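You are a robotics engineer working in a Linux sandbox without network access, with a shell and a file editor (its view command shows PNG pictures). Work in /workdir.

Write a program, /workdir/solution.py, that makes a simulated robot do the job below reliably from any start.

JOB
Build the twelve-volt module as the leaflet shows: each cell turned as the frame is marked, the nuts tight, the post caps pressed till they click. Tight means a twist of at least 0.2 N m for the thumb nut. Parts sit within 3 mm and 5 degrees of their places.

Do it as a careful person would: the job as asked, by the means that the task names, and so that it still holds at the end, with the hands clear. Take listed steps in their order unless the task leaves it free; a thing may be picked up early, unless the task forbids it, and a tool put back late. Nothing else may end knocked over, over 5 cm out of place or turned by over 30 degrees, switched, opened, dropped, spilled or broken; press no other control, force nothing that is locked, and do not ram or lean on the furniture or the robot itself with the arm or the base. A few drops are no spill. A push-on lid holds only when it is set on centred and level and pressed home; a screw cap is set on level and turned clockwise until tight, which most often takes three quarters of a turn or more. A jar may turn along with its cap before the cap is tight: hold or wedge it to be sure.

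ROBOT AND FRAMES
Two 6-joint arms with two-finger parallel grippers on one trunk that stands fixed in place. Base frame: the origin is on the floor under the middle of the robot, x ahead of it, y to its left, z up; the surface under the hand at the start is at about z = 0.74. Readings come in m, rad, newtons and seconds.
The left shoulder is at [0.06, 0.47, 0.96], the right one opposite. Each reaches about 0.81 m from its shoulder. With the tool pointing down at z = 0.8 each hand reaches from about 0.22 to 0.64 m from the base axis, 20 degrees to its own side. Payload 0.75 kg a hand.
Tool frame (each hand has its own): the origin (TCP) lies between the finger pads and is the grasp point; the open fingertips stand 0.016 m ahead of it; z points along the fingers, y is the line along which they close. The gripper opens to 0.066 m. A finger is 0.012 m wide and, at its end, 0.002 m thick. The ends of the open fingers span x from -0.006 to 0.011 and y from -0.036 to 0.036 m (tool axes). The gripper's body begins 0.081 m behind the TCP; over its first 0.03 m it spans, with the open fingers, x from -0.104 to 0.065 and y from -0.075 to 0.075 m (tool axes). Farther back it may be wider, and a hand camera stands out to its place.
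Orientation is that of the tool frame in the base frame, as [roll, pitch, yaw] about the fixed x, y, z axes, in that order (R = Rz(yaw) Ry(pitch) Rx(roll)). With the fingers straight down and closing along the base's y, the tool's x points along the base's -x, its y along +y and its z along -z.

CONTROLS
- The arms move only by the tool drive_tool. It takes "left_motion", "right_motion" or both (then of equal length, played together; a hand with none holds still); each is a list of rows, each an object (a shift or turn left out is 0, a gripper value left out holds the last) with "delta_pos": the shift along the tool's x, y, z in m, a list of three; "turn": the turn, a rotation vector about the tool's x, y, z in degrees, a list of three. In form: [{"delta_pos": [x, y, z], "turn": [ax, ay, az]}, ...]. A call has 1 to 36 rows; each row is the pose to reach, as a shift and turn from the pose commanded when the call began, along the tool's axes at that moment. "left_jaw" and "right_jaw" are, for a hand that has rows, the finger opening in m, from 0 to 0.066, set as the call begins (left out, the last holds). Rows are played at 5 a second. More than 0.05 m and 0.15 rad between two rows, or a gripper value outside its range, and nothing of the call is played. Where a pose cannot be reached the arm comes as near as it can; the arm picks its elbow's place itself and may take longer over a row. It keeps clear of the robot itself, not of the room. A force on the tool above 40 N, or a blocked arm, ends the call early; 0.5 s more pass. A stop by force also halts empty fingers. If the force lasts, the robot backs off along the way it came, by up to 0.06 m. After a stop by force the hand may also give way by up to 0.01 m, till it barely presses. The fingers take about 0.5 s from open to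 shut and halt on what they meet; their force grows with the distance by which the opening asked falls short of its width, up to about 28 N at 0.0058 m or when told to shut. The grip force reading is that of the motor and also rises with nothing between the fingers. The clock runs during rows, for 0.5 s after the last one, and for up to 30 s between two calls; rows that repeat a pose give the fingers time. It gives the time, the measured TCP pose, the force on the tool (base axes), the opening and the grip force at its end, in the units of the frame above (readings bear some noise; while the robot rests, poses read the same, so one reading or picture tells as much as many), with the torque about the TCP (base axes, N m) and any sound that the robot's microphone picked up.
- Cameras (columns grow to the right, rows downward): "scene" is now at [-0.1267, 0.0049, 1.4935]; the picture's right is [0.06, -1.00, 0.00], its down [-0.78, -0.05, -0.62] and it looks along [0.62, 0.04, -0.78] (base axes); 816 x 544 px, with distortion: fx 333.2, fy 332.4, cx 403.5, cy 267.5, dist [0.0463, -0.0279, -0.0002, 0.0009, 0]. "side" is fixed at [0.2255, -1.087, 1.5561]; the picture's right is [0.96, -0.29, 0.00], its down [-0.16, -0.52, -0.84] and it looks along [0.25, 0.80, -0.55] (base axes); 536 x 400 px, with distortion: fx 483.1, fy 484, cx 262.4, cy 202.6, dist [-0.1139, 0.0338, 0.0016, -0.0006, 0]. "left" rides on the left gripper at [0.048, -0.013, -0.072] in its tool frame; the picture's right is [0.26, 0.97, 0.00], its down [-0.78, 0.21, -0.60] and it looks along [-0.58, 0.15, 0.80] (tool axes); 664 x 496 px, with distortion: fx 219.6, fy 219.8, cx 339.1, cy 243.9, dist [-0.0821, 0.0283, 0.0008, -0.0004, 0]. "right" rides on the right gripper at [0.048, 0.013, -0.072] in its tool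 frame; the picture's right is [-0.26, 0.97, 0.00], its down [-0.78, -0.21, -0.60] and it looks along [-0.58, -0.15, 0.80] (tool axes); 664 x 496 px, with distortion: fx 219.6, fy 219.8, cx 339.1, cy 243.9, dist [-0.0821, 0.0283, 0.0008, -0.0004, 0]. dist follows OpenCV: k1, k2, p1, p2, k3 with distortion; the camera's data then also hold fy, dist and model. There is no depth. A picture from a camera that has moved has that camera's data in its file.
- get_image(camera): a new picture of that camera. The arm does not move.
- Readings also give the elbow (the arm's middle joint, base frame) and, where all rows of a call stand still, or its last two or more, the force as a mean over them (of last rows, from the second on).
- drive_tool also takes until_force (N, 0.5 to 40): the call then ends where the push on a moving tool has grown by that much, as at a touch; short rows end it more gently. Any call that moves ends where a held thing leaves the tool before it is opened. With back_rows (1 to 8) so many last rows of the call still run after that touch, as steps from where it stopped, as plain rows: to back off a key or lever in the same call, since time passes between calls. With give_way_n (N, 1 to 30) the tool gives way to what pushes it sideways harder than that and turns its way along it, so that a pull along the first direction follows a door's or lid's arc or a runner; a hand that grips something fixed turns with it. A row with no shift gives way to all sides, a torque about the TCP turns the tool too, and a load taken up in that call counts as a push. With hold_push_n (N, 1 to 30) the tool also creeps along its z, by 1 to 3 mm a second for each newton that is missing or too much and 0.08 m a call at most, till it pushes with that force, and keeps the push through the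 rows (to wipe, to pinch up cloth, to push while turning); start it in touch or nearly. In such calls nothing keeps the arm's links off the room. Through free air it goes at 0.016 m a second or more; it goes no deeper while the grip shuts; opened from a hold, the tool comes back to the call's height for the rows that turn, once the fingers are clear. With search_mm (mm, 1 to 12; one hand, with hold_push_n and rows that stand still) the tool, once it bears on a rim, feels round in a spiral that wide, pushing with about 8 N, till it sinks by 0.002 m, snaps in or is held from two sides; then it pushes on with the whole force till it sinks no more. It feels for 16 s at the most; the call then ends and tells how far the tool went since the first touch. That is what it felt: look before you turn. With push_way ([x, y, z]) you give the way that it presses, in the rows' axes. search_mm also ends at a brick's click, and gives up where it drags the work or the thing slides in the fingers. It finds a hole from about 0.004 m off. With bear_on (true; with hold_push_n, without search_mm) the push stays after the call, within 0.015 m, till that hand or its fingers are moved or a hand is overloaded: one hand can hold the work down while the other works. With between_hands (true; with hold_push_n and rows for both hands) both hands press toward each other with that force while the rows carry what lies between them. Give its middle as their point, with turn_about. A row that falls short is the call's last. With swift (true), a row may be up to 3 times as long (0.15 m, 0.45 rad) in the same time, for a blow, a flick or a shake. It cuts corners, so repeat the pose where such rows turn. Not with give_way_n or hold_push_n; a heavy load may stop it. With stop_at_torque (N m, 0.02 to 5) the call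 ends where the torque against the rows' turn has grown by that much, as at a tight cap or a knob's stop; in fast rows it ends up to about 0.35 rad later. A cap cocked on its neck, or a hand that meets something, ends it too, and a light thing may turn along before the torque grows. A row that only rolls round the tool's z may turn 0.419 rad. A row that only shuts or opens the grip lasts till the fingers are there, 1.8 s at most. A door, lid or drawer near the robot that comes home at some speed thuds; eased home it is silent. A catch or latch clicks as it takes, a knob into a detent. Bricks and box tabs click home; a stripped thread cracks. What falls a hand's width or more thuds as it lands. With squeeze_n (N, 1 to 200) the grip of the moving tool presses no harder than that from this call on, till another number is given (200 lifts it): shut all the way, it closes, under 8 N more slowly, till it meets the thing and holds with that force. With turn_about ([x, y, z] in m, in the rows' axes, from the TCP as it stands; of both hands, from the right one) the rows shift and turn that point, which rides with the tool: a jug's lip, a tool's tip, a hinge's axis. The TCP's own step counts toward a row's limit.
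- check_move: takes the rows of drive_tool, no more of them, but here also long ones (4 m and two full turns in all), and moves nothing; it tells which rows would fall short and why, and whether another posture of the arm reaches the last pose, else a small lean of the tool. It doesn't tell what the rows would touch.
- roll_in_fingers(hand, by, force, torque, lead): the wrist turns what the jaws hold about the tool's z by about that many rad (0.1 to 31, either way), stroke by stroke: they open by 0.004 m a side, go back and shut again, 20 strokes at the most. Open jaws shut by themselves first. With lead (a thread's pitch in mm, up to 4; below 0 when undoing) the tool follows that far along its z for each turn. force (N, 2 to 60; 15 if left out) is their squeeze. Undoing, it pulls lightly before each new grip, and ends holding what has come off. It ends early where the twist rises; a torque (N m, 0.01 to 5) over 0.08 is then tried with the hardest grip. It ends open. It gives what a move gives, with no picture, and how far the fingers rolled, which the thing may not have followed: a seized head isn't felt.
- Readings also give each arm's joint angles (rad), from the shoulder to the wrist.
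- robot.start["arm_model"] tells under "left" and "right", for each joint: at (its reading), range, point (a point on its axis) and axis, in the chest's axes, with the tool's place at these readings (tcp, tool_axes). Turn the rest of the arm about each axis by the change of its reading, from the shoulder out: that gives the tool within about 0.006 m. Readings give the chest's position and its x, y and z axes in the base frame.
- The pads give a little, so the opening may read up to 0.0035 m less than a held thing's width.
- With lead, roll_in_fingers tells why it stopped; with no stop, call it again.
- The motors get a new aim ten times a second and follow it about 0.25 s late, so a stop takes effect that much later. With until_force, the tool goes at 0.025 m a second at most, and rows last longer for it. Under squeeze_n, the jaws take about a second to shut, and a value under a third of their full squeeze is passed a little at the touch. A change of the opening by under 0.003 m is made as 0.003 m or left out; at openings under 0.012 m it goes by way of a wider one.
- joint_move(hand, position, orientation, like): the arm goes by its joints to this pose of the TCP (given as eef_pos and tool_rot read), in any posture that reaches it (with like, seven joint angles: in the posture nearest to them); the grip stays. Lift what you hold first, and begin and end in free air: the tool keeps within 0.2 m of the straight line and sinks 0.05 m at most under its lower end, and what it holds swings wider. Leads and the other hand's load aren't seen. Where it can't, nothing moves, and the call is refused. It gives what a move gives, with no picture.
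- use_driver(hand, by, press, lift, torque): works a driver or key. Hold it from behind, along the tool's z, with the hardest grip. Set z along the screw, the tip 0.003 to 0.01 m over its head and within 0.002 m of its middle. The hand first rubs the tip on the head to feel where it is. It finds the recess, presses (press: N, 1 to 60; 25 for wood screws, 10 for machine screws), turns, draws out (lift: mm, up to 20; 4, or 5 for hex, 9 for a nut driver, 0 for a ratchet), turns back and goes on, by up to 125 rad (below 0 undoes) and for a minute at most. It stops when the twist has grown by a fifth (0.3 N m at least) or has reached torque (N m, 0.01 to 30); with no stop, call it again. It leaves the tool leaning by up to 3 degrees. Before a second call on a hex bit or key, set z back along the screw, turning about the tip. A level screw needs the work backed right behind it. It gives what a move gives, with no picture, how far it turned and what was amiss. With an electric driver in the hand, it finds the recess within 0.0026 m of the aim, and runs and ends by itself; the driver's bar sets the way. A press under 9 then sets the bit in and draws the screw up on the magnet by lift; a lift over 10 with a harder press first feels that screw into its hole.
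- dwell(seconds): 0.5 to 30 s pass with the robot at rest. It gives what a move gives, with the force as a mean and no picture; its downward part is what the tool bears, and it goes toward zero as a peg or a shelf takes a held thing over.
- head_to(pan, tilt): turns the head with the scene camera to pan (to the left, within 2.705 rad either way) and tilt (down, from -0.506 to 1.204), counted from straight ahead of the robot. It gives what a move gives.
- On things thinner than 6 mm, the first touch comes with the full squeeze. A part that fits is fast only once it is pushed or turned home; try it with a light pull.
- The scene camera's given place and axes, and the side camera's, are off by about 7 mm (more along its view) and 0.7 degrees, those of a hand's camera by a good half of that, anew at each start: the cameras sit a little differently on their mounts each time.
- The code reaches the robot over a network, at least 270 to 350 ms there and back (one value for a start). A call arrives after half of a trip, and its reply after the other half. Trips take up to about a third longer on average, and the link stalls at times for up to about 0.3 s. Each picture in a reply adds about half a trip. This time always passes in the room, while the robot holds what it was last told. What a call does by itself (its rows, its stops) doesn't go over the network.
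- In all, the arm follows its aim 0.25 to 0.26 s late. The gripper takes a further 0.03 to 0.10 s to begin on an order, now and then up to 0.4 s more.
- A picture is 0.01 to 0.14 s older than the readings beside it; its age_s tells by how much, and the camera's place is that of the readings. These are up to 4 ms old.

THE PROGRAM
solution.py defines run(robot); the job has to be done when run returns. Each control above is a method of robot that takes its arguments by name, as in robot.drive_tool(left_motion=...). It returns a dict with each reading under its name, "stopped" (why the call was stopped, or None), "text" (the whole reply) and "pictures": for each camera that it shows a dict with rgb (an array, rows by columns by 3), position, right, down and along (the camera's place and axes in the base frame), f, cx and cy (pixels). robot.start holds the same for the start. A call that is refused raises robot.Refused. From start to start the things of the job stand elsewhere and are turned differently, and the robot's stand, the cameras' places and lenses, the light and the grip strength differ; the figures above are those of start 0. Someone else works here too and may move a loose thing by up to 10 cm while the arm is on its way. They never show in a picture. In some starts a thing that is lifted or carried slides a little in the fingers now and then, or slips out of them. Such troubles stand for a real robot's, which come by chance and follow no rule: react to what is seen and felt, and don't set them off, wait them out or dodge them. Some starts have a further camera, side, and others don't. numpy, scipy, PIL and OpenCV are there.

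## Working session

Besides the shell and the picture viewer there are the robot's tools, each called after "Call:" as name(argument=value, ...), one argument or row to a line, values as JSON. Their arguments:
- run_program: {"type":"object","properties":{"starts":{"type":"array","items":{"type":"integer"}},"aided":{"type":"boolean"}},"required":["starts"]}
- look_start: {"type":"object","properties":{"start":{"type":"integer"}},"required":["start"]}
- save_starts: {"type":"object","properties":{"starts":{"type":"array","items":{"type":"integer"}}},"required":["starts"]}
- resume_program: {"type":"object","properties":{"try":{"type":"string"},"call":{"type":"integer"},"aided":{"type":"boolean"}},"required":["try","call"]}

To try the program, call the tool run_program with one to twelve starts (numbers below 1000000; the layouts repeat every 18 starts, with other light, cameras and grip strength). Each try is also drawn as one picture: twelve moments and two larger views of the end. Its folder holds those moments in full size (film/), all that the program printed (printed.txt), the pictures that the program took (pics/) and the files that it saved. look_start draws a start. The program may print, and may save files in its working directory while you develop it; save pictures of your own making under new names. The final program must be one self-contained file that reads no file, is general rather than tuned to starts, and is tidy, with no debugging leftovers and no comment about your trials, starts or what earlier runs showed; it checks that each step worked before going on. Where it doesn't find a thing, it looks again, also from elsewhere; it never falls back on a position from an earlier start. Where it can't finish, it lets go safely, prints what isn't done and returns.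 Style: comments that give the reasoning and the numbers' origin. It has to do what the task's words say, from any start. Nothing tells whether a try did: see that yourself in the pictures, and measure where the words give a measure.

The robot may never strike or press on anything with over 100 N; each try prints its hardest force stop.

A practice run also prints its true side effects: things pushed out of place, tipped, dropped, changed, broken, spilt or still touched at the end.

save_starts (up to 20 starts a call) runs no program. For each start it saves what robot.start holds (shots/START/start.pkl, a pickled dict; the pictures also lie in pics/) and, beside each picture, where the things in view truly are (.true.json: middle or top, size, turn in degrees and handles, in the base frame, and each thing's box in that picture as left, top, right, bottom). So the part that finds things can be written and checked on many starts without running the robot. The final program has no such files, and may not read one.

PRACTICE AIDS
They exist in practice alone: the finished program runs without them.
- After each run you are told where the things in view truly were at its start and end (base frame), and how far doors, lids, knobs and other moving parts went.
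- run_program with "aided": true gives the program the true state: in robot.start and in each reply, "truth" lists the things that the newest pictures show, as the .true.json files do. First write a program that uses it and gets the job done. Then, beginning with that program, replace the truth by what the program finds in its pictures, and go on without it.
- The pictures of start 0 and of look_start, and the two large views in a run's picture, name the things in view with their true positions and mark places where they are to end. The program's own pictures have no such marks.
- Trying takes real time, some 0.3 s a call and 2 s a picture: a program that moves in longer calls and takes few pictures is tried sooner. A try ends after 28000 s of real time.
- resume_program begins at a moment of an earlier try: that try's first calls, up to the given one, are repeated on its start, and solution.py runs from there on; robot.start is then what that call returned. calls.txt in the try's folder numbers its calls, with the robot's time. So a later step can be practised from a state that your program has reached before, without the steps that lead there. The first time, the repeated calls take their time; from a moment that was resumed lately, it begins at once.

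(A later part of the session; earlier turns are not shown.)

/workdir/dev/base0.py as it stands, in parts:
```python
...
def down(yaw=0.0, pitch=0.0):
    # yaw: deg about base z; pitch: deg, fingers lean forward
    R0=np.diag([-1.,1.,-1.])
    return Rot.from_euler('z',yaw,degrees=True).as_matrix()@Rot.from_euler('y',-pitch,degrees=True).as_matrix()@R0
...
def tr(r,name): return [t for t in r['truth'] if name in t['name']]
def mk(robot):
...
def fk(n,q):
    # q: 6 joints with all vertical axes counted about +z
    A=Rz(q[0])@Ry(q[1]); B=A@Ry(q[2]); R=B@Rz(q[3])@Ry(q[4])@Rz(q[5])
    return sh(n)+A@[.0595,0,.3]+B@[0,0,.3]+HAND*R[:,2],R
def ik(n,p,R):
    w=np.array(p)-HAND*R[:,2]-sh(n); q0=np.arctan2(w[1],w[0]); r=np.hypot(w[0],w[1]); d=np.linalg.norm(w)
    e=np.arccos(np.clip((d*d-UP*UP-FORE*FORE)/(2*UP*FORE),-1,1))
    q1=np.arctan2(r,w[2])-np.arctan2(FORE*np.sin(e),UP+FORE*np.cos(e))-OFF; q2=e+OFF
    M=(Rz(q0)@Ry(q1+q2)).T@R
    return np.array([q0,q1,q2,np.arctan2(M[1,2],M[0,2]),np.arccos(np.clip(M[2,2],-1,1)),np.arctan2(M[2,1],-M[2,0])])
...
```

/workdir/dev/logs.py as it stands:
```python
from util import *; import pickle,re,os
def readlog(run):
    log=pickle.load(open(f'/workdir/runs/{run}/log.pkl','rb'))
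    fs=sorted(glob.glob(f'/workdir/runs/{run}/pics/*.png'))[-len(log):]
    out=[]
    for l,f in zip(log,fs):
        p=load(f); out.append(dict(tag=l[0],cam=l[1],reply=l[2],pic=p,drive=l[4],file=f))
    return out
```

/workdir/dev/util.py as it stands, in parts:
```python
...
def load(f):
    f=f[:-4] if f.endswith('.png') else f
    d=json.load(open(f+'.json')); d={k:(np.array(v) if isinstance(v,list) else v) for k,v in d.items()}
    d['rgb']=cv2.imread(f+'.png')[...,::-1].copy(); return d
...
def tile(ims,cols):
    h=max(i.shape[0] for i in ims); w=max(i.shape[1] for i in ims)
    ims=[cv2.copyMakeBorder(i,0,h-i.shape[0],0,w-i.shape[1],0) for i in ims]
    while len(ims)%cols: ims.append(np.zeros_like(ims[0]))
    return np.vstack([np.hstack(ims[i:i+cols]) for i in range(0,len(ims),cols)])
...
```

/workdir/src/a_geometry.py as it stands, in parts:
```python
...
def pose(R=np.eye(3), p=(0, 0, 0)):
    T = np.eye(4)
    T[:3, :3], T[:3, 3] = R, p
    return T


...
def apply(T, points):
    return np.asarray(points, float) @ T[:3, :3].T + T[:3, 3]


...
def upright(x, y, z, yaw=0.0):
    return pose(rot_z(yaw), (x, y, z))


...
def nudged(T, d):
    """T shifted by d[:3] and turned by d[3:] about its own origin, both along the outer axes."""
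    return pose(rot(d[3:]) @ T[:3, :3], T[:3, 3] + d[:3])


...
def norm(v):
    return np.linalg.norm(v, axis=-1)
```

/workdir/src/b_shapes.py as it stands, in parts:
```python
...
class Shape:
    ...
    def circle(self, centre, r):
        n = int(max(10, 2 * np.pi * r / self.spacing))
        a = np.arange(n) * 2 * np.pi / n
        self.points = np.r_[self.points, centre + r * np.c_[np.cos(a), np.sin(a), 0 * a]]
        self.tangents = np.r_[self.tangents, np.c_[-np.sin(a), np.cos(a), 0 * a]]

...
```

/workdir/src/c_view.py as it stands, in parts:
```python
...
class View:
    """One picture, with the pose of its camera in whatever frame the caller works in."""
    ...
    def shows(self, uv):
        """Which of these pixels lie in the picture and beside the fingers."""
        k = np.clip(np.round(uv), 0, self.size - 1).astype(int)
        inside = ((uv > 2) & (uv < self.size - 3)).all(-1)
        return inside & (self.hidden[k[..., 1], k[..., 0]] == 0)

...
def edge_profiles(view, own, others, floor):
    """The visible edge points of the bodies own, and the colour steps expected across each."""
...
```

```bash
cd /workdir/dev && cat > fit_finger.py <<'E'
from logs import *; from lib import *; import pickle
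from scipy.sparse import lil_matrix
NOM={'left':pose(rot(np.array([-31.14,-23.97,72.47])*DEG),[.0483,-.013,-.0726]),'right':pose(rot(np.array([-25.66,-33.41,100.82])*DEG),[.0483,.013,-.0726])}
data=[]; keys=[]
for s in (1,2,3,5,8,13):
  L=readlog(f'007_start{s}')
  for c in ('left','right'):
    keys.append((s,c))
    for l in [l for l in L if l['tag']=='jaw' and l['cam']==c][:5]:
        v=View(l['pic'],np.eye(4)); w=l['drive'][c+'_width']
        g=cv2.resize(v.rgb[...,1].astype('f4'),None,fx=3,fy=3,interpolation=cv2.INTER_CUBIC)
        lo=cv2.erode(g,np.ones((17,17))); hi=cv2.dilate(g,np.ones((17,17)))
        m=np.where(hi-lo>45,g<(lo+hi)/2,g<90).astype('u1')
        n,lab=cv2.connectedComponents(m); keep=np.isin(lab,[lab[-20,30],lab[-20,-250],lab[-20,250]])&(m>0)
        cs,_=cv2.findContours(keep.astype('u1'),cv2.RETR_EXTERNAL,cv2.CHAIN_APPROX_NONE)
        P=np.concatenate([c_[:,0] for c_ in cs])[::12]
        ok=(hi-lo>55)[P[:,1],P[:,0]]&(lo[P[:,1],P[:,0]]<70); P=(P[ok]+.5)/3-.5; P=P[v.shows(P)]
        data.append((len(keys)-1,w,v.rays(P),P,v))
def hulls(p):
    xa,xb,t, xa2,ya2,yo2, xb2,yb2,yob2, cx,cz,cr,ly0,ly1,ls, bx0,bx1,by0,by1,by2,zb,rz=p
    wedge=[(xa,0,16),(xb,0,16),(xa,t,16),(xb,t,16),(xa2,ya2,-50),(xa2,yo2,-50),(xb2,yb2,-50),(xb2,yob2,-50),(xb2+1,yb2+.5,rz),(xb2+1,yob2,rz)]
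    a=np.linspace(-70,110,7)*DEG
    lobe=[(cx+cr*np.cos(k),y+ls*cr*np.sin(k)*(y==ly1),cz+cr*np.sin(k)) for k in a for y in (ly0,ly1)]+[(0,ly0,-58),(0,ly1,-58)]
    base=[(x,y,-57.5) for x in (bx0,bx1) for y in (by0,by1)]+[(x,y,zb) for x in (bx0,bx1) for y in (by0,by2)]
    return [np.array(h)*MM for h in (wedge,lobe,base)]
p0=np.array([8,-1,2, 23,7,24, -19,7,24, 22,-50,10,7,25,-.3, -15,21,7.6,26.7,45,-75,-56.])
def sd(poly,q):
    h=cv2.convexHull(np.float32(poly),returnPoints=False)[:,0]; A=poly[h]; B=np.roll(A,-1,0); e=B-A; n=np.c_[e[:,1],-e[:,0]]/(norm(e)[:,None]+1e-12)
    return ((q@n.T)-(A*n).sum(1)).max(1)
def resid(d,H,M):
    k,w,rays,P,v=d; q=rays[:,:2]/rays[:,2:]; r=[]
    for s in (-1,1):
        for h in H:
            c=apply(inv(M),(h+[0,w/2,0])*[1,s,1]); r.append(sd(c[:,:2]/np.maximum(c[:,2:],.002),q))
    return np.min(r,0)*220/np.sqrt(1+(q**2).sum(1))**1.5
n=len(p0)
def mount(x,k): return nudged(NOM[keys[k][1]],x[n+6*k:n+6*k+6]*[1e-3,1e-3,1e-3,DEG,DEG,DEG])
def res(x):
    H=hulls(x[:n]); r=[resid(d,H,mount(x,d[0])) for d in data]
    return np.r_[np.concatenate(r),(x[:n]-p0)/10,(x[n:].reshape(-1,6)/[2,2,2,.3,.3,.3]).ravel()*1.0]
if __name__=='__main__':
  x=np.r_[p0,np.zeros(6*len(keys))]; m=len(res(x)); S=lil_matrix((m,len(x))); i=0
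  for d in data:
    S[i:i+len(d[2]),:n]=1; S[i:i+len(d[2]),n+6*d[0]:n+6*d[0]+6]=1; i+=len(d[2])
  for j in range(len(x)): S[i+j,j]=1
  for fs in (6,2,.6):
    s=least_squares(res,x,jac_sparsity=S,loss='cauchy',f_scale=fs,max_nfev=25,diff_step=None,tr_solver='lsmr',x_scale='jac'); x=s.x; print(fs,np.median(np.abs(s.fun)),s.cost)
  print(x[:n].round(2).tolist()); print(x[n:].reshape(-1,6)); print(x[n:].reshape(-1,6).mean(0),x[n:].reshape(-1,6).std(0))
  pickle.dump((x,keys),open('finger.pkl','wb'))
  ims=[]
  for d in [data[i] for i in (0,3,7,9)]:
    im=d[4].rgb[...,::-1].copy(); r=resid(d,hulls(x[:n]),mount(x,d[0]))
    for p,e in zip(d[3],r): cv2.circle(im,tuple(np.round(p).astype(int)),1,(0,255,255) if abs(e)<.7 else (0,0,255) if e>0 else (255,0,0),-1)
    ims.append(im[150:])
  cv2.imwrite('../pics/m.png',tile(ims,2))
E
time python3 fit_finger.py
```

```text
6 2.2093803104893577 412753.79987137753
2 1.0349931207463747 81550.76853031162
0.6 0.7396050403641582 12057.067710283687
[8.98, -0.42, 3.12, 23.98, 7.0, 27.4, -23.49, 6.31, 6.83, 20.66, -49.99, 8.74, 16.13, 24.62, -0.13, -16.73, 20.44, 7.18, 26.16, 26.89, -84.6, -58.21]
[[-0.9667  2.5614 -0.8147 -0.5351 -0.2499 -0.5909]
 [ 5.2967  4.2975 -1.2728 -0.9204  0.1511 -0.7365]
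 [-2.9925  0.7183 -1.7597  0.1074 -0.2928 -0.3138]
 [ 4.4363  2.4308 -1.4379 -0.3539  0.3696 -0.6665]
 [-0.873   3.4594  2.0144 -0.3339 -0.4784 -0.8742]
 [ 3.3814  2.1148 -1.6275 -0.263  -0.0119 -0.3418]
 [-0.6665  0.7807  1.1275  0.5554 -0.3291  0.2975]
 [ 4.6662 -0.0793 -1.5609  0.2525  0.5082  0.4148]
 [ 5.9998 -1.084  -5.1137  0.0066  0.0827 -0.123 ]
 [ 2.0806  0.8011 -5.5322  0.9617  0.5637  1.0396]
 [ 0.7142  0.4099  0.7435  0.2083 -0.5376 -0.3623]
 [-2.1945 -1.1146  7.4035 -0.6272  0.1207 -0.2072]]
[ 1.5735  1.2747 -0.6525 -0.0785 -0.0086 -0.2054] [2.9997 1.6391 3.2258 0.5092 0.3571 0.5276]
real	1m3.246s
user	1m9.874s
sys	0m0.584s
```

View /workdir/pics/m.png

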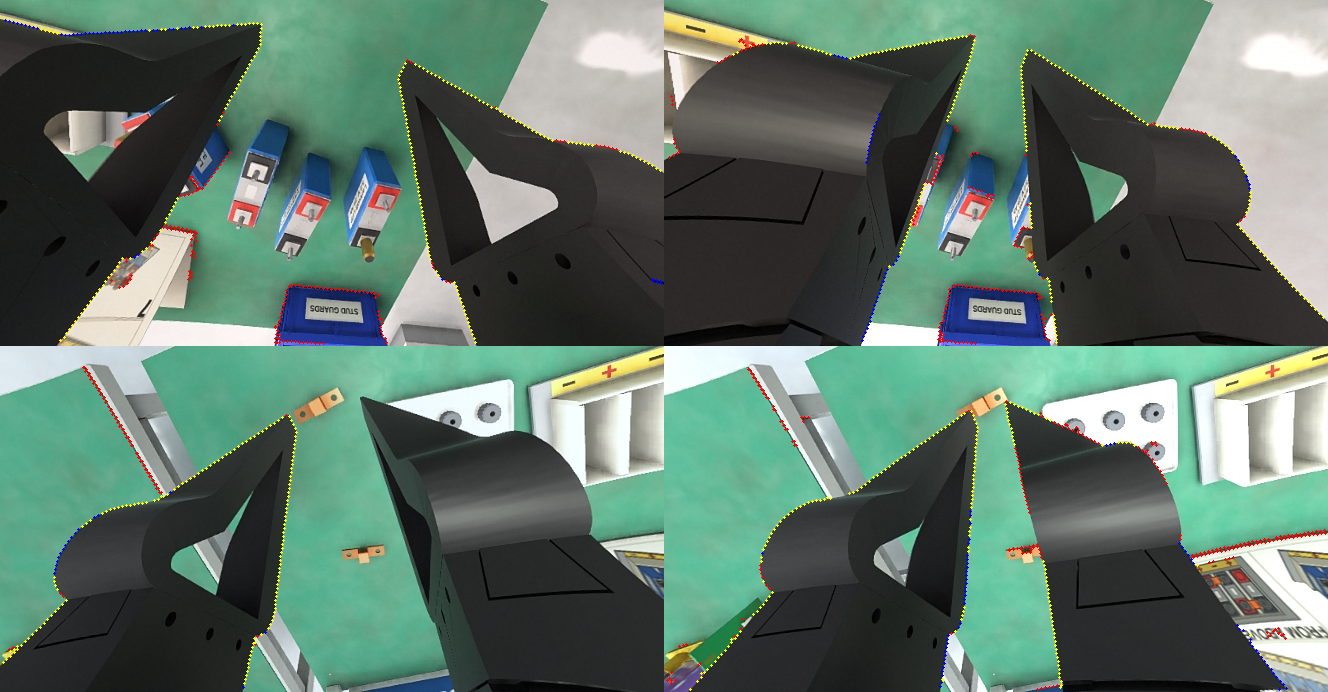

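```bash
cd /workdir/dev && python3 -c "
from util import *; from lib import *
P='../runs/006_start0/pics/'
E0=rot(np.array([-1.6,1.5,2.1])*DEG)
v=View(load(P+'027_left')); v.camera=pose(E0@v.camera[:3,:3],v.eye+[.003,.002,0])
T=upright(.573,.277,.74,-8*DEG); s=SHAPES['cell']
pts,uv,ac,sl=edge_profiles(v,[(s,T)],[],'mat')
loc=apply(inv(T),pts)*1e3
print(len(s.points),len(pts)); print(loc[np.abs(loc[:,2]-85.8)<.1])
p=s.points*1e3; print(p[np.abs(p[:,2]-85.8)<.1])
"
```

```text
294 174
[[ 40.7    -6.525  85.8  ]
 [ 40.7    -2.175  85.8  ]
 [ 40.7     6.525  85.8  ]
 [ 38.525   8.7    85.8  ]
 [ 34.175   8.7    85.8  ]
 [ 29.825   8.7    85.8  ]
 [ 25.475   8.7    85.8  ]
 [ 23.3     6.525  85.8  ]
 [ 23.3     2.175  85.8  ]
 [ 23.3    -2.175  85.8  ]
 [ 23.3    -6.525  85.8  ]
 [ 25.475  -8.7    85.8  ]
 [ 29.825  -8.7    85.8  ]
 [ 34.175  -8.7    85.8  ]
 [ 38.525  -8.7    85.8  ]
 [-23.3    -6.525  85.8  ]
 [-23.3    -2.175  85.8  ]
 [-23.3     6.525  85.8  ]
 [-25.475   8.7    85.8  ]
 [-29.825   8.7    85.8  ]
 [-34.175   8.7    85.8  ]
 [-38.525   8.7    85.8  ]
 [-40.7     6.525  85.8  ]
 [-40.7     2.175  85.8  ]
 [-40.7    -2.175  85.8  ]
 [-40.7    -6.525  85.8  ]
 [-38.525  -8.7    85.8  ]
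 [-34.175  -8.7    85.8  ]
 [-29.825  -8.7    85.8  ]
 [-25.475  -8.7    85.8  ]]
[[ 40.7    -6.525  85.8  ]
 [ 40.7    -2.175  85.8  ]
 [ 40.7     2.175  85.8  ]
 [ 40.7     6.525  85.8  ]
 [ 38.525   8.7    85.8  ]
 [ 34.175   8.7    85.8  ]
 [ 29.825   8.7    85.8  ]
 [ 25.475   8.7    85.8  ]
 [ 23.3     6.525  85.8  ]
 [ 23.3     2.175  85.8  ]
 [ 23.3    -2.175  85.8  ]
 [ 23.3    -6.525  85.8  ]
 [ 25.475  -8.7    85.8  ]
 [ 29.825  -8.7    85.8  ]
 [ 34.175  -8.7    85.8  ]
 [ 38.525  -8.7    85.8  ]
 [-23.3    -6.525  85.8  ]
 [-23.3    -2.175  85.8  ]
 [-23.3     2.175  85.8  ]
 [-23.3     6.525  85.8  ]
 [-25.475   8.7    85.8  ]
 [-29.825   8.7    85.8  ]
 [-34.175   8.7    85.8  ]
 [-38.525   8.7    85.8  ]
 [-40.7     6.525  85.8  ]
 [-40.7     2.175  85.8  ]
 [-40.7    -2.175  85.8  ]
 [-40.7    -6.525  85.8  ]
 [-38.525  -8.7    85.8  ]
 [-34.175  -8.7    85.8  ]
 [-29.825  -8.7    85.8  ]
 [-25.475  -8.7    85.8  ]]
```

```bash
cd /workdir && cat > dev/exp1.py <<'E'
def run(robot):
    L,R,go=mk(robot); log=[]; rng=np.random.default_rng(1)
    F=tr(robot.start,'frame')[0]['centre']
    def keep(A,r,tag,qc,pic=True):
        e=dict(tag=tag,cam=A.n,qc=qc,drive={k:v for k,v in r.items() if k not in('pictures','truth')})
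        if pic:
            g=robot.get_image(camera=A.n); e['pic']=g['pictures'][A.n]; e['truth']=g.get('truth')
        log.append(e)
    def jm(A,p,Q):
        r=robot.joint_move(hand=A.n,position=list(p),orientation=Rot.from_matrix(Q).as_euler('xyz').tolist()); A.p=np.array(p,float); A.R=Q
        print('joint_move',p,r['text'][:600]); return r
    jm(L,[.25,.55,1.05],down()); jm(R,[.25,-.55,1.05],down())
    for A,s in((L,1),(R,-1)):
        for j in(.045,.024,.066):
            r=A.go([.36,s*.3,.93],down(0,-10),jaw=j,hold=2); keep(A,r,'jaw',ik(A.n,A.p,A.R))
        for x,y,z in [(.43,.07,.86),(.40,.03,.90)]:
            for yaw in (0,-40,-80,-40,0,40,80):
                r=A.go([x,s*y,z],down(s*yaw,0),hold=2); keep(A,r,'roll',ik(A.n,A.p,A.R))
        for x,y,z,yaw,pitch in[(.46,.14,.92,-75,0),(.52,.08,.90,-40,25),(.54,.03,.88,-15,45),(.36,-.03,.88,0,20),(.32,.3,.93,-50,0),(.55,.15,.92,-90,20),(.5,.25,.95,-70,-10)]:
            r=A.go([x,s*y,z],down(s*yaw,pitch),hold=2); keep(A,r,'pose',ik(A.n,A.p,A.R))
        if s==1:
            r=A.go([.41,.09,.87],down(-15,0),hold=2); q0=ik(A.n,A.p,A.R); keep(A,r,'step',q0)
            q=q0.copy()
            for k in range(60):
                if k%6==0: d=rng.choice([-1,1],6)*np.array([.003,.011,.006,.003,.003,.003]); d=np.where(np.abs(q-q0)>2*np.abs(d),-np.sign(q-q0)*np.abs(d),d)
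                q=q+d*rng.uniform(.2,1.8,6); p,Q=fk(A.n,q); r=A.go(p,Q,hold=1); keep(A,r,'step',q,pic=k%2==1)
            for k in range(4): r=robot.dwell(seconds=2); keep(A,r,'dwell',q,pic=k==3)
        jm(A,[.25,s*.55,1.05],down())
    pickle.dump(log,open('log.pkl','wb'))
E
cat dev/base0.py dev/exp1.py > solution.py
```

```text
(no output)
```

Call:
run_program(
  starts=[0,1,3,5],
  aided=true,
)

```text
start 0: the program ran to its end; ended at 264 s after 197 calls; force stops 0; side effects: none; picture: runs/008_start0/film.png
truly, at the start (base frame, m): module frame middle [0.538, 0.013, 0.762], turned -97.0 degrees; red-post cell middle [0.657, 0.208, 0.793], turned -78.0 degrees; two-stud cell middle [0.573, 0.277, 0.79], turned 82.0 degrees; two-stud cell middle [0.585, 0.367, 0.79], turned -96.0 degrees; black-post cell middle [0.719, 0.408, 0.793], turned -74.0 degrees; sleeved copper link middle [0.649, -0.275, 0.747], turned -112.0 degrees; sleeved copper link middle [0.625, -0.39, 0.747], turned -76.0 degrees; sleeved copper link middle [0.438, -0.364, 0.747], turned -71.0 degrees; thumb nut middle [0.522, -0.168, 0.753], turned -89.0 degrees; thumb nut middle [0.522, -0.218, 0.753], turned -89.0 degrees; thumb nut middle [0.523, -0.268, 0.753], turned -89.0 degrees; thumb nut middle [0.574, -0.168, 0.753], turned -89.0 degrees; thumb nut middle [0.574, -0.218, 0.753], turned -89.0 degrees; thumb nut middle [0.575, -0.268, 0.753], turned -89.0 degrees; red post cap middle [0.403, 0.116, 0.753], turned -88.0 degrees; black post cap middle [0.39, 0.047, 0.753], turned -106.0 degrees
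truly, at the end (base frame, m): module frame middle [0.611, 0.034, 0.762], turned -100.0 degrees; red-post cell middle [0.657, 0.208, 0.793], turned -78.0 degrees; two-stud cell middle [0.573, 0.277, 0.79], turned 82.0 degrees; two-stud cell middle [0.585, 0.367, 0.79], turned -96.0 degrees; black-post cell middle [0.719, 0.408, 0.793], turned -74.0 degrees; sleeved copper link middle [0.649, -0.275, 0.747], turned -112.0 degrees; sleeved copper link middle [0.625, -0.39, 0.747], turned -76.0 degrees; sleeved copper link middle [0.438, -0.364, 0.747], turned -71.0 degrees; thumb nut middle [0.522, -0.168, 0.753], turned -89.0 degrees; thumb nut middle [0.522, -0.218, 0.753], turned -89.0 degrees; thumb nut middle [0.523, -0.268, 0.753], turned -89.0 degrees; thumb nut middle [0.574, -0.168, 0.753], turned -89.0 degrees; thumb nut middle [0.574, -0.218, 0.753], turned -89.0 degrees; thumb nut middle [0.575, -0.268, 0.753], turned -89.0 degrees; red post cap middle [0.403, 0.116, 0.753], turned -88.0 degrees; black post cap middle [0.39, 0.047, 0.753], turned -106.0 degrees
05] time: 2.6
left_eef_pos: [0.2516, 0.5499, 1.047]
left_tool_rot: [-3.131, -0.023, -3.141]
left_force: [6.0, 1.3, 4.6]
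left_moment: [-0.12, 0.24, 0.06]
left_width: 0.066
left_gripper_force: 0.0
left_joint angles: [-0.396, -0.485, 0.0, 2.079, 0.0, 1.574, -0.396]
left_elbow: [-0.0211, 0.436, 1.2532]
right_eef_pos: [0.3191, -0.153, 1.0649]
right_tool_rot: [-3.133, -0.009, -3.138]
right_force: [0.7, 1.8, 1.6]
right_moment: [-0.1, 0.13, -0.02]
right_width: 0.066
right_gripper_force: 0.1
right_joint angles: [0.885, 0.182, 0.0, 1.323, 0.002, 1.651, 0.881]
right_elbow: [0.1311, -0.383, 1.2439]
chest posi
joint_move [0.25, -0.55, 1.05] time: 5.0
left_eef_pos: [0.251, 0.55, 1.0463]
left_tool_rot: [-3.131, -0.021, -3.14]
left_force: [6.0, 1.5, 3.8]
left_moment: [-0.08, 0.2, 0.03]
left_width: 0.066
left_gripper_force: 0.1
left_joint angles: [-0.398, -0.487, 0.0, 2.082, 0.0, 1.573, -0.398]
left_elbow: [-0.0211, 0.436, 1.2532]
right_eef_pos: [0.2516, -0.5499, 1.0472]
right_tool_rot: [3.134, -0.012, -3.14]
right_force: [5.6, -1.9, 5.1]
right_moment: [0.01, 0.21, -0.03]
right_width: 0.066
right_gripper_force: 0.1
right_joint angles: [-0.396, -0.492, 0.0, 2.082, 0.0, 1.567, -0.398]
right_elbow: [-0.023, -0.435, 1.2518]
chest positio
joint_move [0.25, 0.55, 1.05] time: 187.2
left_eef_pos: [0.2534, 0.5507, 1.0462]
left_tool_rot: [-3.14, -0.014, 3.136]
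left_force: [5.8, 1.7, 2.7]
left_moment: [0.08, -0.23, 0.04]
left_width: 0.0656
left_gripper_force: 0.1
left_joint angles: [-0.389, -0.487, 0.0, 2.08, -0.005, 1.562, -0.396]
left_elbow: [-0.0207, 0.4369, 1.2531]
right_eef_pos: [0.249, -0.5497, 1.047]
right_tool_rot: [3.138, -0.012, 3.142]
right_force: [0.0, -0.1, 0.2]
right_moment: [0.01, -0.02, 0.03]
right_width: 0.066
right_gripper_force: 0.2
right_joint angles: [-0.396, -0.503, 0.0, 2.089, -0.002, 1.569, -0.398]
right_elbow: [-0.0253, -0.4342, 1.2519]
c
joint_move [0.25, -0.55, 1.05] time: 264.3
left_eef_pos: [0.2499, 0.5504, 1.047]
left_tool_rot: [-3.138, -0.009, -3.14]
left_force: [1.1, 0.0, -0.8]
left_moment: [0.03, -0.01, 0.0]
left_width: 0.0656
left_gripper_force: 0.1
left_joint angles: [-0.401, -0.503, 0.0, 2.089, 0.0, 1.564, -0.4]
left_elbow: [-0.0249, 0.4338, 1.2519]
right_eef_pos: [0.252, -0.5506, 1.0474]
right_tool_rot: [3.138, -0.019, -3.131]
right_force: [5.5, -1.9, 4.0]
right_moment: [-0.02, 0.16, 0.02]
right_width: 0.0658
right_gripper_force: 0.1
right_joint angles: [-0.393, -0.487, 0.0, 2.077, -0.003, 1.571, -0.405]
right_elbow: [-0.0211, -0.436, 1.253]
ches

start 1: the program ran to its end; ended at 271 s after 197 calls; force stops 0; side effects: none; picture: runs/008_start1/film.png
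truly, at the start (base frame, m): module frame middle [0.551, 0.003, 0.762], turned -91.0 degrees; red-post cell middle [0.565, 0.214, 0.793], turned -55.0 degrees; two-stud cell middle [0.584, 0.308, 0.79], turned 84.0 degrees; two-stud cell middle [0.62, 0.371, 0.79], turned -100.0 degrees; black-post cell middle [0.591, 0.453, 0.793], turned -91.0 degrees; sleeved copper link middle [0.656, -0.387, 0.747], turned -99.0 degrees; sleeved copper link middle [0.61, -0.242, 0.747], turned -90.0 degrees; sleeved copper link middle [0.417, -0.374, 0.747], turned -81.0 degrees; thumb nut middle [0.492, -0.172, 0.753], turned -97.0 degrees; thumb nut middle [0.486, -0.222, 0.753], turned -97.0 degrees; thumb nut middle [0.48, -0.272, 0.753], turned -97.0 degrees; thumb nut middle [0.543, -0.179, 0.753], turned -97.0 degrees; thumb nut middle [0.537, -0.228, 0.753], turned -97.0 degrees; thumb nut middle [0.531, -0.278, 0.753], turned -97.0 degrees; red post cap middle [0.424, 0.053, 0.753], turned -86.0 degrees; black post cap middle [0.387, -0.029, 0.753], turned -102.0 degrees
truly, at the end (base frame, m): module frame middle [0.551, 0.003, 0.762], turned -91.0 degrees; red-post cell middle [0.565, 0.214, 0.793], turned -55.0 degrees; two-stud cell middle [0.584, 0.308, 0.79], turned 84.0 degrees; two-stud cell middle [0.62, 0.371, 0.79], turned -100.0 degrees; black-post cell middle [0.591, 0.453, 0.793], turned -91.0 degrees; sleeved copper link middle [0.656, -0.387, 0.747], turned -99.0 degrees; sleeved copper link middle [0.61, -0.242, 0.747], turned -90.0 degrees; sleeved copper link middle [0.417, -0.374, 0.747], turned -81.0 degrees; thumb nut middle [0.492, -0.172, 0.753], turned -97.0 degrees; thumb nut middle [0.486, -0.222, 0.753], turned -97.0 degrees; thumb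 nut middle [0.48, -0.272, 0.753], turned -97.0 degrees; thumb nut middle [0.543, -0.179, 0.753], turned -97.0 degrees; thumb nut middle [0.537, -0.228, 0.753], turned -97.0 degrees; thumb nut middle [0.531, -0.278, 0.753], turned -97.0 degrees; red post cap middle [0.424, 0.053, 0.753], turned -86.0 degrees; black post cap middle [0.387, -0.029, 0.753], turned -102.0 degrees
05] time: 2.6
left_eef_pos: [0.2521, 0.5494, 1.0467]
left_tool_rot: [-3.135, -0.017, -3.14]
left_force: [5.8, 1.6, 3.9]
left_moment: [-0.12, 0.2, 0.06]
left_width: 0.0659
left_gripper_force: 0.1
left_joint angles: [-0.393, -0.489, 0.0, 2.08, 0.0, 1.569, -0.393]
left_elbow: [-0.021, 0.4361, 1.2531]
right_eef_pos: [0.3732, -0.1888, 0.9978]
right_tool_rot: [-3.135, -0.007, -3.141]
right_force: [0.7, 1.2, 0.8]
right_moment: [-0.2, 0.11, -0.02]
right_width: 0.0659
right_gripper_force: 0.2
right_joint angles: [0.731, 0.227, 0.0, 1.482, 0.0, 1.443, 0.731]
right_elbow: [0.154, -0.3858, 1.239]
chest positi
joint_move [0.25, -0.55, 1.05] time: 4.9
left_eef_pos: [0.2515, 0.5498, 1.0463]
left_tool_rot: [-3.133, -0.017, -3.14]
left_force: [6.0, 2.5, 3.6]
left_moment: [-0.1, 0.15, 0.07]
left_width: 0.0659
left_gripper_force: 0.0
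left_joint angles: [-0.394, -0.489, 0.0, 2.082, 0.0, 1.569, -0.393]
left_elbow: [-0.022, 0.4361, 1.253]
right_eef_pos: [0.2533, -0.5503, 1.0457]
right_tool_rot: [3.138, -0.016, 3.141]
right_force: [7.8, -2.5, 3.2]
right_moment: [-0.06, -0.16, -0.01]
right_width: 0.0659
right_gripper_force: 0.0
right_joint angles: [-0.391, -0.483, 0.0, 2.08, -0.003, 1.562, -0.391]
right_elbow: [-0.02, -0.4368, 1.2529]
chest
joint_move [0.25, 0.55, 1.05] time: 193.1
left_eef_pos: [0.2534, 0.5505, 1.047]
left_tool_rot: [-3.136, -0.014, 3.141]
left_force: [6.9, 2.2, 3.0]
left_moment: [0.12, -0.18, 0.02]
left_width: 0.0659
left_gripper_force: 0.0
left_joint angles: [-0.393, -0.485, 0.0, 2.079, -0.002, 1.566, -0.394]
left_elbow: [-0.0211, 0.437, 1.2531]
right_eef_pos: [0.2496, -0.55, 1.0474]
right_tool_rot: [3.141, -0.009, 3.14]
right_force: [-0.1, -0.4, -0.9]
right_moment: [-0.01, -0.01, -0.01]
right_width: 0.0659
right_gripper_force: 0.0
right_joint angles: [-0.396, -0.503, 0.0, 2.089, -0.003, 1.566, -0.394]
right_elbow: [-0.0253, -0.434, 1.252]
joint_move [0.25, -0.55, 1.05] time: 271.3
left_eef_pos: [0.2499, 0.5502, 1.0472]
left_tool_rot: [-3.136, -0.014, -3.14]
left_force: [0.6, 0.1, 0.1]
left_moment: [0.02, 0.02, 0.02]
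left_width: 0.0659
left_gripper_force: 0.2
left_joint angles: [-0.4, -0.497, 0.0, 2.086, 0.0, 1.569, -0.4]
left_elbow: [-0.0239, 0.435, 1.252]
right_eef_pos: [0.2521, -0.5506, 1.0461]
right_tool_rot: [3.136, -0.023, -3.133]
right_force: [6.9, -2.2, 3.7]
right_moment: [0.0, 0.22, -0.02]
right_width: 0.0659
right_gripper_force: 0.0
right_joint angles: [-0.393, -0.483, 0.0, 2.08, -0.005, 1.569, -0.401]
right_elbow: [-0.02, -0.437, 1.2529]
chest posi

start 3: the program ran to its end; ended at 271 s after 197 calls; force stops 0; side effects: none; picture: runs/008_start3/film.png
truly, at the start (base frame, m): module frame middle [0.519, 0.04, 0.762], turned -90.0 degrees; red-post cell middle [0.684, 0.122, 0.793], turned -81.0 degrees; two-stud cell middle [0.52, 0.276, 0.79], turned 72.0 degrees; two-stud cell middle [0.643, 0.348, 0.79], turned -127.0 degrees; black-post cell middle [0.623, 0.479, 0.793], turned -68.0 degrees; sleeved copper link middle [0.713, -0.28, 0.747], turned -68.0 degrees; sleeved copper link middle [0.641, -0.26, 0.747], turned -85.0 degrees; sleeved copper link middle [0.613, -0.363, 0.747], turned -76.0 degrees; thumb nut middle [0.462, -0.17, 0.753], turned -71.0 degrees; thumb nut middle [0.478, -0.218, 0.753], turned -71.0 degrees; thumb nut middle [0.494, -0.265, 0.753], turned -71.0 degrees; thumb nut middle [0.511, -0.154, 0.753], turned -71.0 degrees; thumb nut middle [0.527, -0.201, 0.753], turned -71.0 degrees; thumb nut middle [0.543, -0.248, 0.753], turned -71.0 degrees; red post cap middle [0.402, 0.094, 0.753], turned -92.0 degrees; black post cap middle [0.417, 0.004, 0.753], turned -88.0 degrees
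truly, at the end (base frame, m): module frame middle [0.519, 0.04, 0.762], turned -90.0 degrees; red-post cell middle [0.684, 0.122, 0.793], turned -81.0 degrees; two-stud cell middle [0.52, 0.276, 0.79], turned 72.0 degrees; two-stud cell middle [0.643, 0.348, 0.79], turned -127.0 degrees; black-post cell middle [0.623, 0.479, 0.793], turned -68.0 degrees; sleeved copper link middle [0.713, -0.28, 0.747], turned -68.0 degrees; sleeved copper link middle [0.641, -0.26, 0.747], turned -85.0 degrees; sleeved copper link middle [0.613, -0.363, 0.747], turned -76.0 degrees; thumb nut middle [0.462, -0.17, 0.753], turned -71.0 degrees; thumb nut middle [0.478, -0.218, 0.753], turned -71.0 degrees; thumb nut middle [0.494, -0.265, 0.753], turned -71.0 degrees; thumb nut middle [0.511, -0.154, 0.753], turned -71.0 degrees; thumb nut middle [0.527, -0.201, 0.753], turned -71.0 degrees; thumb nut middle [0.543, -0.248, 0.753], turned -71.0 degrees; red post cap middle [0.402, 0.094, 0.753], turned -92.0 degrees; black post cap middle [0.417, 0.004, 0.753], turned -88.0 degrees
05] time: 2.6
left_eef_pos: [0.251, 0.55, 1.0462]
left_tool_rot: [-3.131, -0.019, 3.141]
left_force: [6.4, 3.4, 4.0]
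left_moment: [-0.04, 0.23, 0.02]
left_width: 0.066
left_gripper_force: 0.1
left_joint angles: [-0.398, -0.489, 0.0, 2.084, 0.002, 1.569, -0.398]
left_elbow: [-0.021, 0.436, 1.253]
right_eef_pos: [0.3609, -0.2112, 1.0537]
right_tool_rot: [-3.136, -0.007, -3.14]
right_force: [2.9, 2.6, 3.0]
right_moment: [-0.14, 0.22, -0.01]
right_width: 0.066
right_gripper_force: 0.2
right_joint angles: [0.71, 0.133, 0.0, 1.424, 0.0, 1.593, 0.709]
right_elbow: [0.1351, -0.406, 1.249]
chest position: 
joint_move [0.25, -0.55, 1.05] time: 4.9
left_eef_pos: [0.2506, 0.5504, 1.0457]
left_tool_rot: [-3.131, -0.019, -3.14]
left_force: [5.3, 1.6, 2.7]
left_moment: [-0.02, 0.15, 0.0]
left_width: 0.066
left_gripper_force: 0.0
left_joint angles: [-0.401, -0.49, 0.0, 2.086, 0.002, 1.569, -0.4]
left_elbow: [-0.022, 0.4349, 1.2531]
right_eef_pos: [0.2522, -0.5509, 1.0471]
right_tool_rot: [3.138, -0.016, -3.14]
right_force: [6.6, -2.0, 3.6]
right_moment: [-0.03, 0.05, 0.01]
right_width: 0.066
right_gripper_force: 0.1
right_joint angles: [-0.396, -0.489, 0.0, 2.079, -0.003, 1.567, -0.398]
right_elbow: [-0.0211, -0.436, 1.253]
chest po
joint_move [0.25, 0.55, 1.05] time: 192.1
left_eef_pos: [0.2532, 0.5506, 1.0465]
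left_tool_rot: [-3.138, -0.016, 3.138]
left_force: [6.8, 2.4, 3.3]
left_moment: [0.1, -0.16, 0.02]
left_width: 0.0659
left_gripper_force: 0.0
left_joint angles: [-0.391, -0.485, 0.0, 2.079, -0.003, 1.566, -0.396]
left_elbow: [-0.0211, 0.437, 1.253]
right_eef_pos: [0.2491, -0.5498, 1.0473]
right_tool_rot: [3.136, -0.01, -3.141]
right_force: [-0.8, 0.0, 0.7]
right_moment: [-0.01, 0.0, 0.0]
right_width: 0.066
right_gripper_force: 0.1
right_joint angles: [-0.4, -0.503, 0.0, 2.087, 0.0, 1.567, -0.4]
right_elbow: [-0.025, -0.4338, 1.252]
chest posit
joint_move [0.25, -0.55, 1.05] time: 270.5
left_eef_pos: [0.2494, 0.5502, 1.0463]
left_tool_rot: [-3.136, -0.014, -3.141]
left_force: [-0.2, 0.6, 0.2]
left_moment: [0.02, -0.03, 0.02]
left_width: 0.0659
left_gripper_force: 0.0
left_joint angles: [-0.4, -0.499, 0.0, 2.089, -0.002, 1.567, -0.4]
left_elbow: [-0.024, 0.4351, 1.2518]
right_eef_pos: [0.2517, -0.5507, 1.0471]
right_tool_rot: [3.135, -0.019, -3.138]
right_force: [6.4, -2.5, 4.7]
right_moment: [0.02, 0.24, -0.02]
right_width: 0.066
right_gripper_force: 0.1
right_joint angles: [-0.398, -0.487, 0.0, 2.079, -0.002, 1.571, -0.401]
right_elbow: [-0.0209, -0.436, 1.253]
c

start 5: the program ran to its end; ended at 269 s after 197 calls; force stops 0; side effects: none; picture: runs/008_start5/film.png
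truly, at the start (base frame, m): module frame middle [0.554, 0.14, 0.762], turned -105.0 degrees; red-post cell middle [0.54, 0.314, 0.793], turned -85.0 degrees; two-stud cell middle [0.587, 0.389, 0.79], turned 108.0 degrees; two-stud cell middle [0.646, 0.472, 0.79], turned -88.0 degrees; black-post cell middle [0.485, 0.485, 0.793], turned -93.0 degrees; sleeved copper link middle [0.627, -0.154, 0.747], turned -72.0 degrees; sleeved copper link middle [0.636, -0.255, 0.747], turned -93.0 degrees; sleeved copper link middle [0.396, -0.178, 0.747], turned -52.0 degrees; thumb nut middle [0.495, -0.048, 0.753], turned -87.0 degrees; thumb nut middle [0.497, -0.098, 0.753], turned -87.0 degrees; thumb nut middle [0.5, -0.148, 0.753], turned -87.0 degrees; thumb nut middle [0.547, -0.046, 0.753], turned -87.0 degrees; thumb nut middle [0.549, -0.096, 0.753], turned -87.0 degrees; thumb nut middle [0.552, -0.146, 0.753], turned -87.0 degrees; red post cap middle [0.425, 0.022, 0.753], turned -78.0 degrees; black post cap middle [0.395, 0.158, 0.753], turned -64.0 degrees
truly, at the end (base frame, m): module frame middle [0.554, 0.14, 0.762], turned -105.0 degrees; red-post cell middle [0.54, 0.314, 0.793], turned -85.0 degrees; two-stud cell middle [0.587, 0.389, 0.79], turned 108.0 degrees; two-stud cell middle [0.646, 0.472, 0.79], turned -88.0 degrees; black-post cell middle [0.485, 0.485, 0.793], turned -93.0 degrees; sleeved copper link middle [0.627, -0.154, 0.747], turned -72.0 degrees; sleeved copper link middle [0.636, -0.255, 0.747], turned -93.0 degrees; sleeved copper link middle [0.396, -0.178, 0.747], turned -52.0 degrees; thumb nut middle [0.495, -0.048, 0.753], turned -87.0 degrees; thumb nut middle [0.497, -0.098, 0.753], turned -87.0 degrees; thumb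 nut middle [0.5, -0.148, 0.753], turned -87.0 degrees; thumb nut middle [0.547, -0.046, 0.753], turned -87.0 degrees; thumb nut middle [0.549, -0.096, 0.753], turned -87.0 degrees; thumb nut middle [0.552, -0.146, 0.753], turned -87.0 degrees; red post cap middle [0.425, 0.022, 0.753], turned -78.0 degrees; black post cap middle [0.395, 0.158, 0.753], turned -64.0 degrees
05] time: 2.6
left_eef_pos: [0.2521, 0.5497, 1.0469]
left_tool_rot: [-3.133, -0.019, -3.14]
left_force: [6.6, 2.6, 5.2]
left_moment: [-0.14, 0.21, 0.04]
left_width: 0.066
left_gripper_force: 0.0
left_joint angles: [-0.393, -0.487, 0.0, 2.079, 0.0, 1.571, -0.393]
left_elbow: [-0.021, 0.436, 1.2529]
right_eef_pos: [0.2762, -0.0893, 1.0647]
right_tool_rot: [-3.13, -0.007, -3.14]
right_force: [0.2, -0.7, 0.3]
right_moment: [-0.06, -0.02, 0.01]
right_width: 0.066
right_gripper_force: 0.1
right_joint angles: [1.054, 0.288, 0.0, 1.169, 0.002, 1.698, 1.051]
right_elbow: [0.1301, -0.346, 1.2312]
chest posi
joint_move [0.25, -0.55, 1.05] time: 5.2
left_eef_pos: [0.2516, 0.5498, 1.0464]
left_tool_rot: [-3.133, -0.019, -3.14]
left_force: [6.4, 1.5, 3.3]
left_moment: [-0.13, 0.21, 0.03]
left_width: 0.066
left_gripper_force: 0.1
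left_joint angles: [-0.394, -0.489, 0.0, 2.082, 0.0, 1.571, -0.393]
left_elbow: [-0.021, 0.436, 1.2529]
right_eef_pos: [0.2518, -0.5501, 1.047]
right_tool_rot: [3.138, -0.017, -3.142]
right_force: [6.5, -1.3, 3.9]
right_moment: [0.0, 0.16, 0.0]
right_width: 0.066
right_gripper_force: 0.0
right_joint angles: [-0.393, -0.49, 0.0, 2.08, -0.003, 1.567, -0.393]
right_elbow: [-0.0221, -0.4361, 1.2529]
chest posi
joint_move [0.25, 0.55, 1.05] time: 190.7
left_eef_pos: [0.2538, 0.5504, 1.0467]
left_tool_rot: [-3.138, -0.012, 3.14]
left_force: [7.0, 2.4, 2.8]
left_moment: [0.02, -0.31, -0.02]
left_width: 0.066
left_gripper_force: 0.1
left_joint angles: [-0.391, -0.485, 0.0, 2.079, -0.002, 1.562, -0.394]
left_elbow: [-0.0209, 0.437, 1.2531]
right_eef_pos: [0.2496, -0.5497, 1.0475]
right_tool_rot: [3.138, -0.009, 3.14]
right_force: [0.2, 0.4, -0.1]
right_moment: [0.02, 0.01, 0.01]
right_width: 0.066
right_gripper_force: 0.0
right_joint angles: [-0.4, -0.504, 0.0, 2.089, 0.0, 1.566, -0.398]
right_elbow: [-0.0249, -0.4338, 1.2508]
chest 
joint_move [0.25, -0.55, 1.05] time: 268.5
left_eef_pos: [0.2498, 0.5498, 1.0468]
left_tool_rot: [-3.138, -0.01, -3.142]
left_force: [1.2, 0.0, 1.1]
left_moment: [0.0, -0.02, 0.02]
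left_width: 0.066
left_gripper_force: 0.1
left_joint angles: [-0.398, -0.501, 0.0, 2.089, 0.0, 1.566, -0.4]
left_elbow: [-0.024, 0.434, 1.2519]
right_eef_pos: [0.2517, -0.5505, 1.0466]
right_tool_rot: [3.137, -0.021, -3.131]
right_force: [6.8, -2.8, 3.5]
right_moment: [-0.04, 0.15, 0.0]
right_width: 0.0657
right_gripper_force: 0.1
right_joint angles: [-0.393, -0.489, 0.0, 2.08, -0.003, 1.571, -0.405]
right_elbow: [-0.0212, -0.4362, 1.253]
chest p
```

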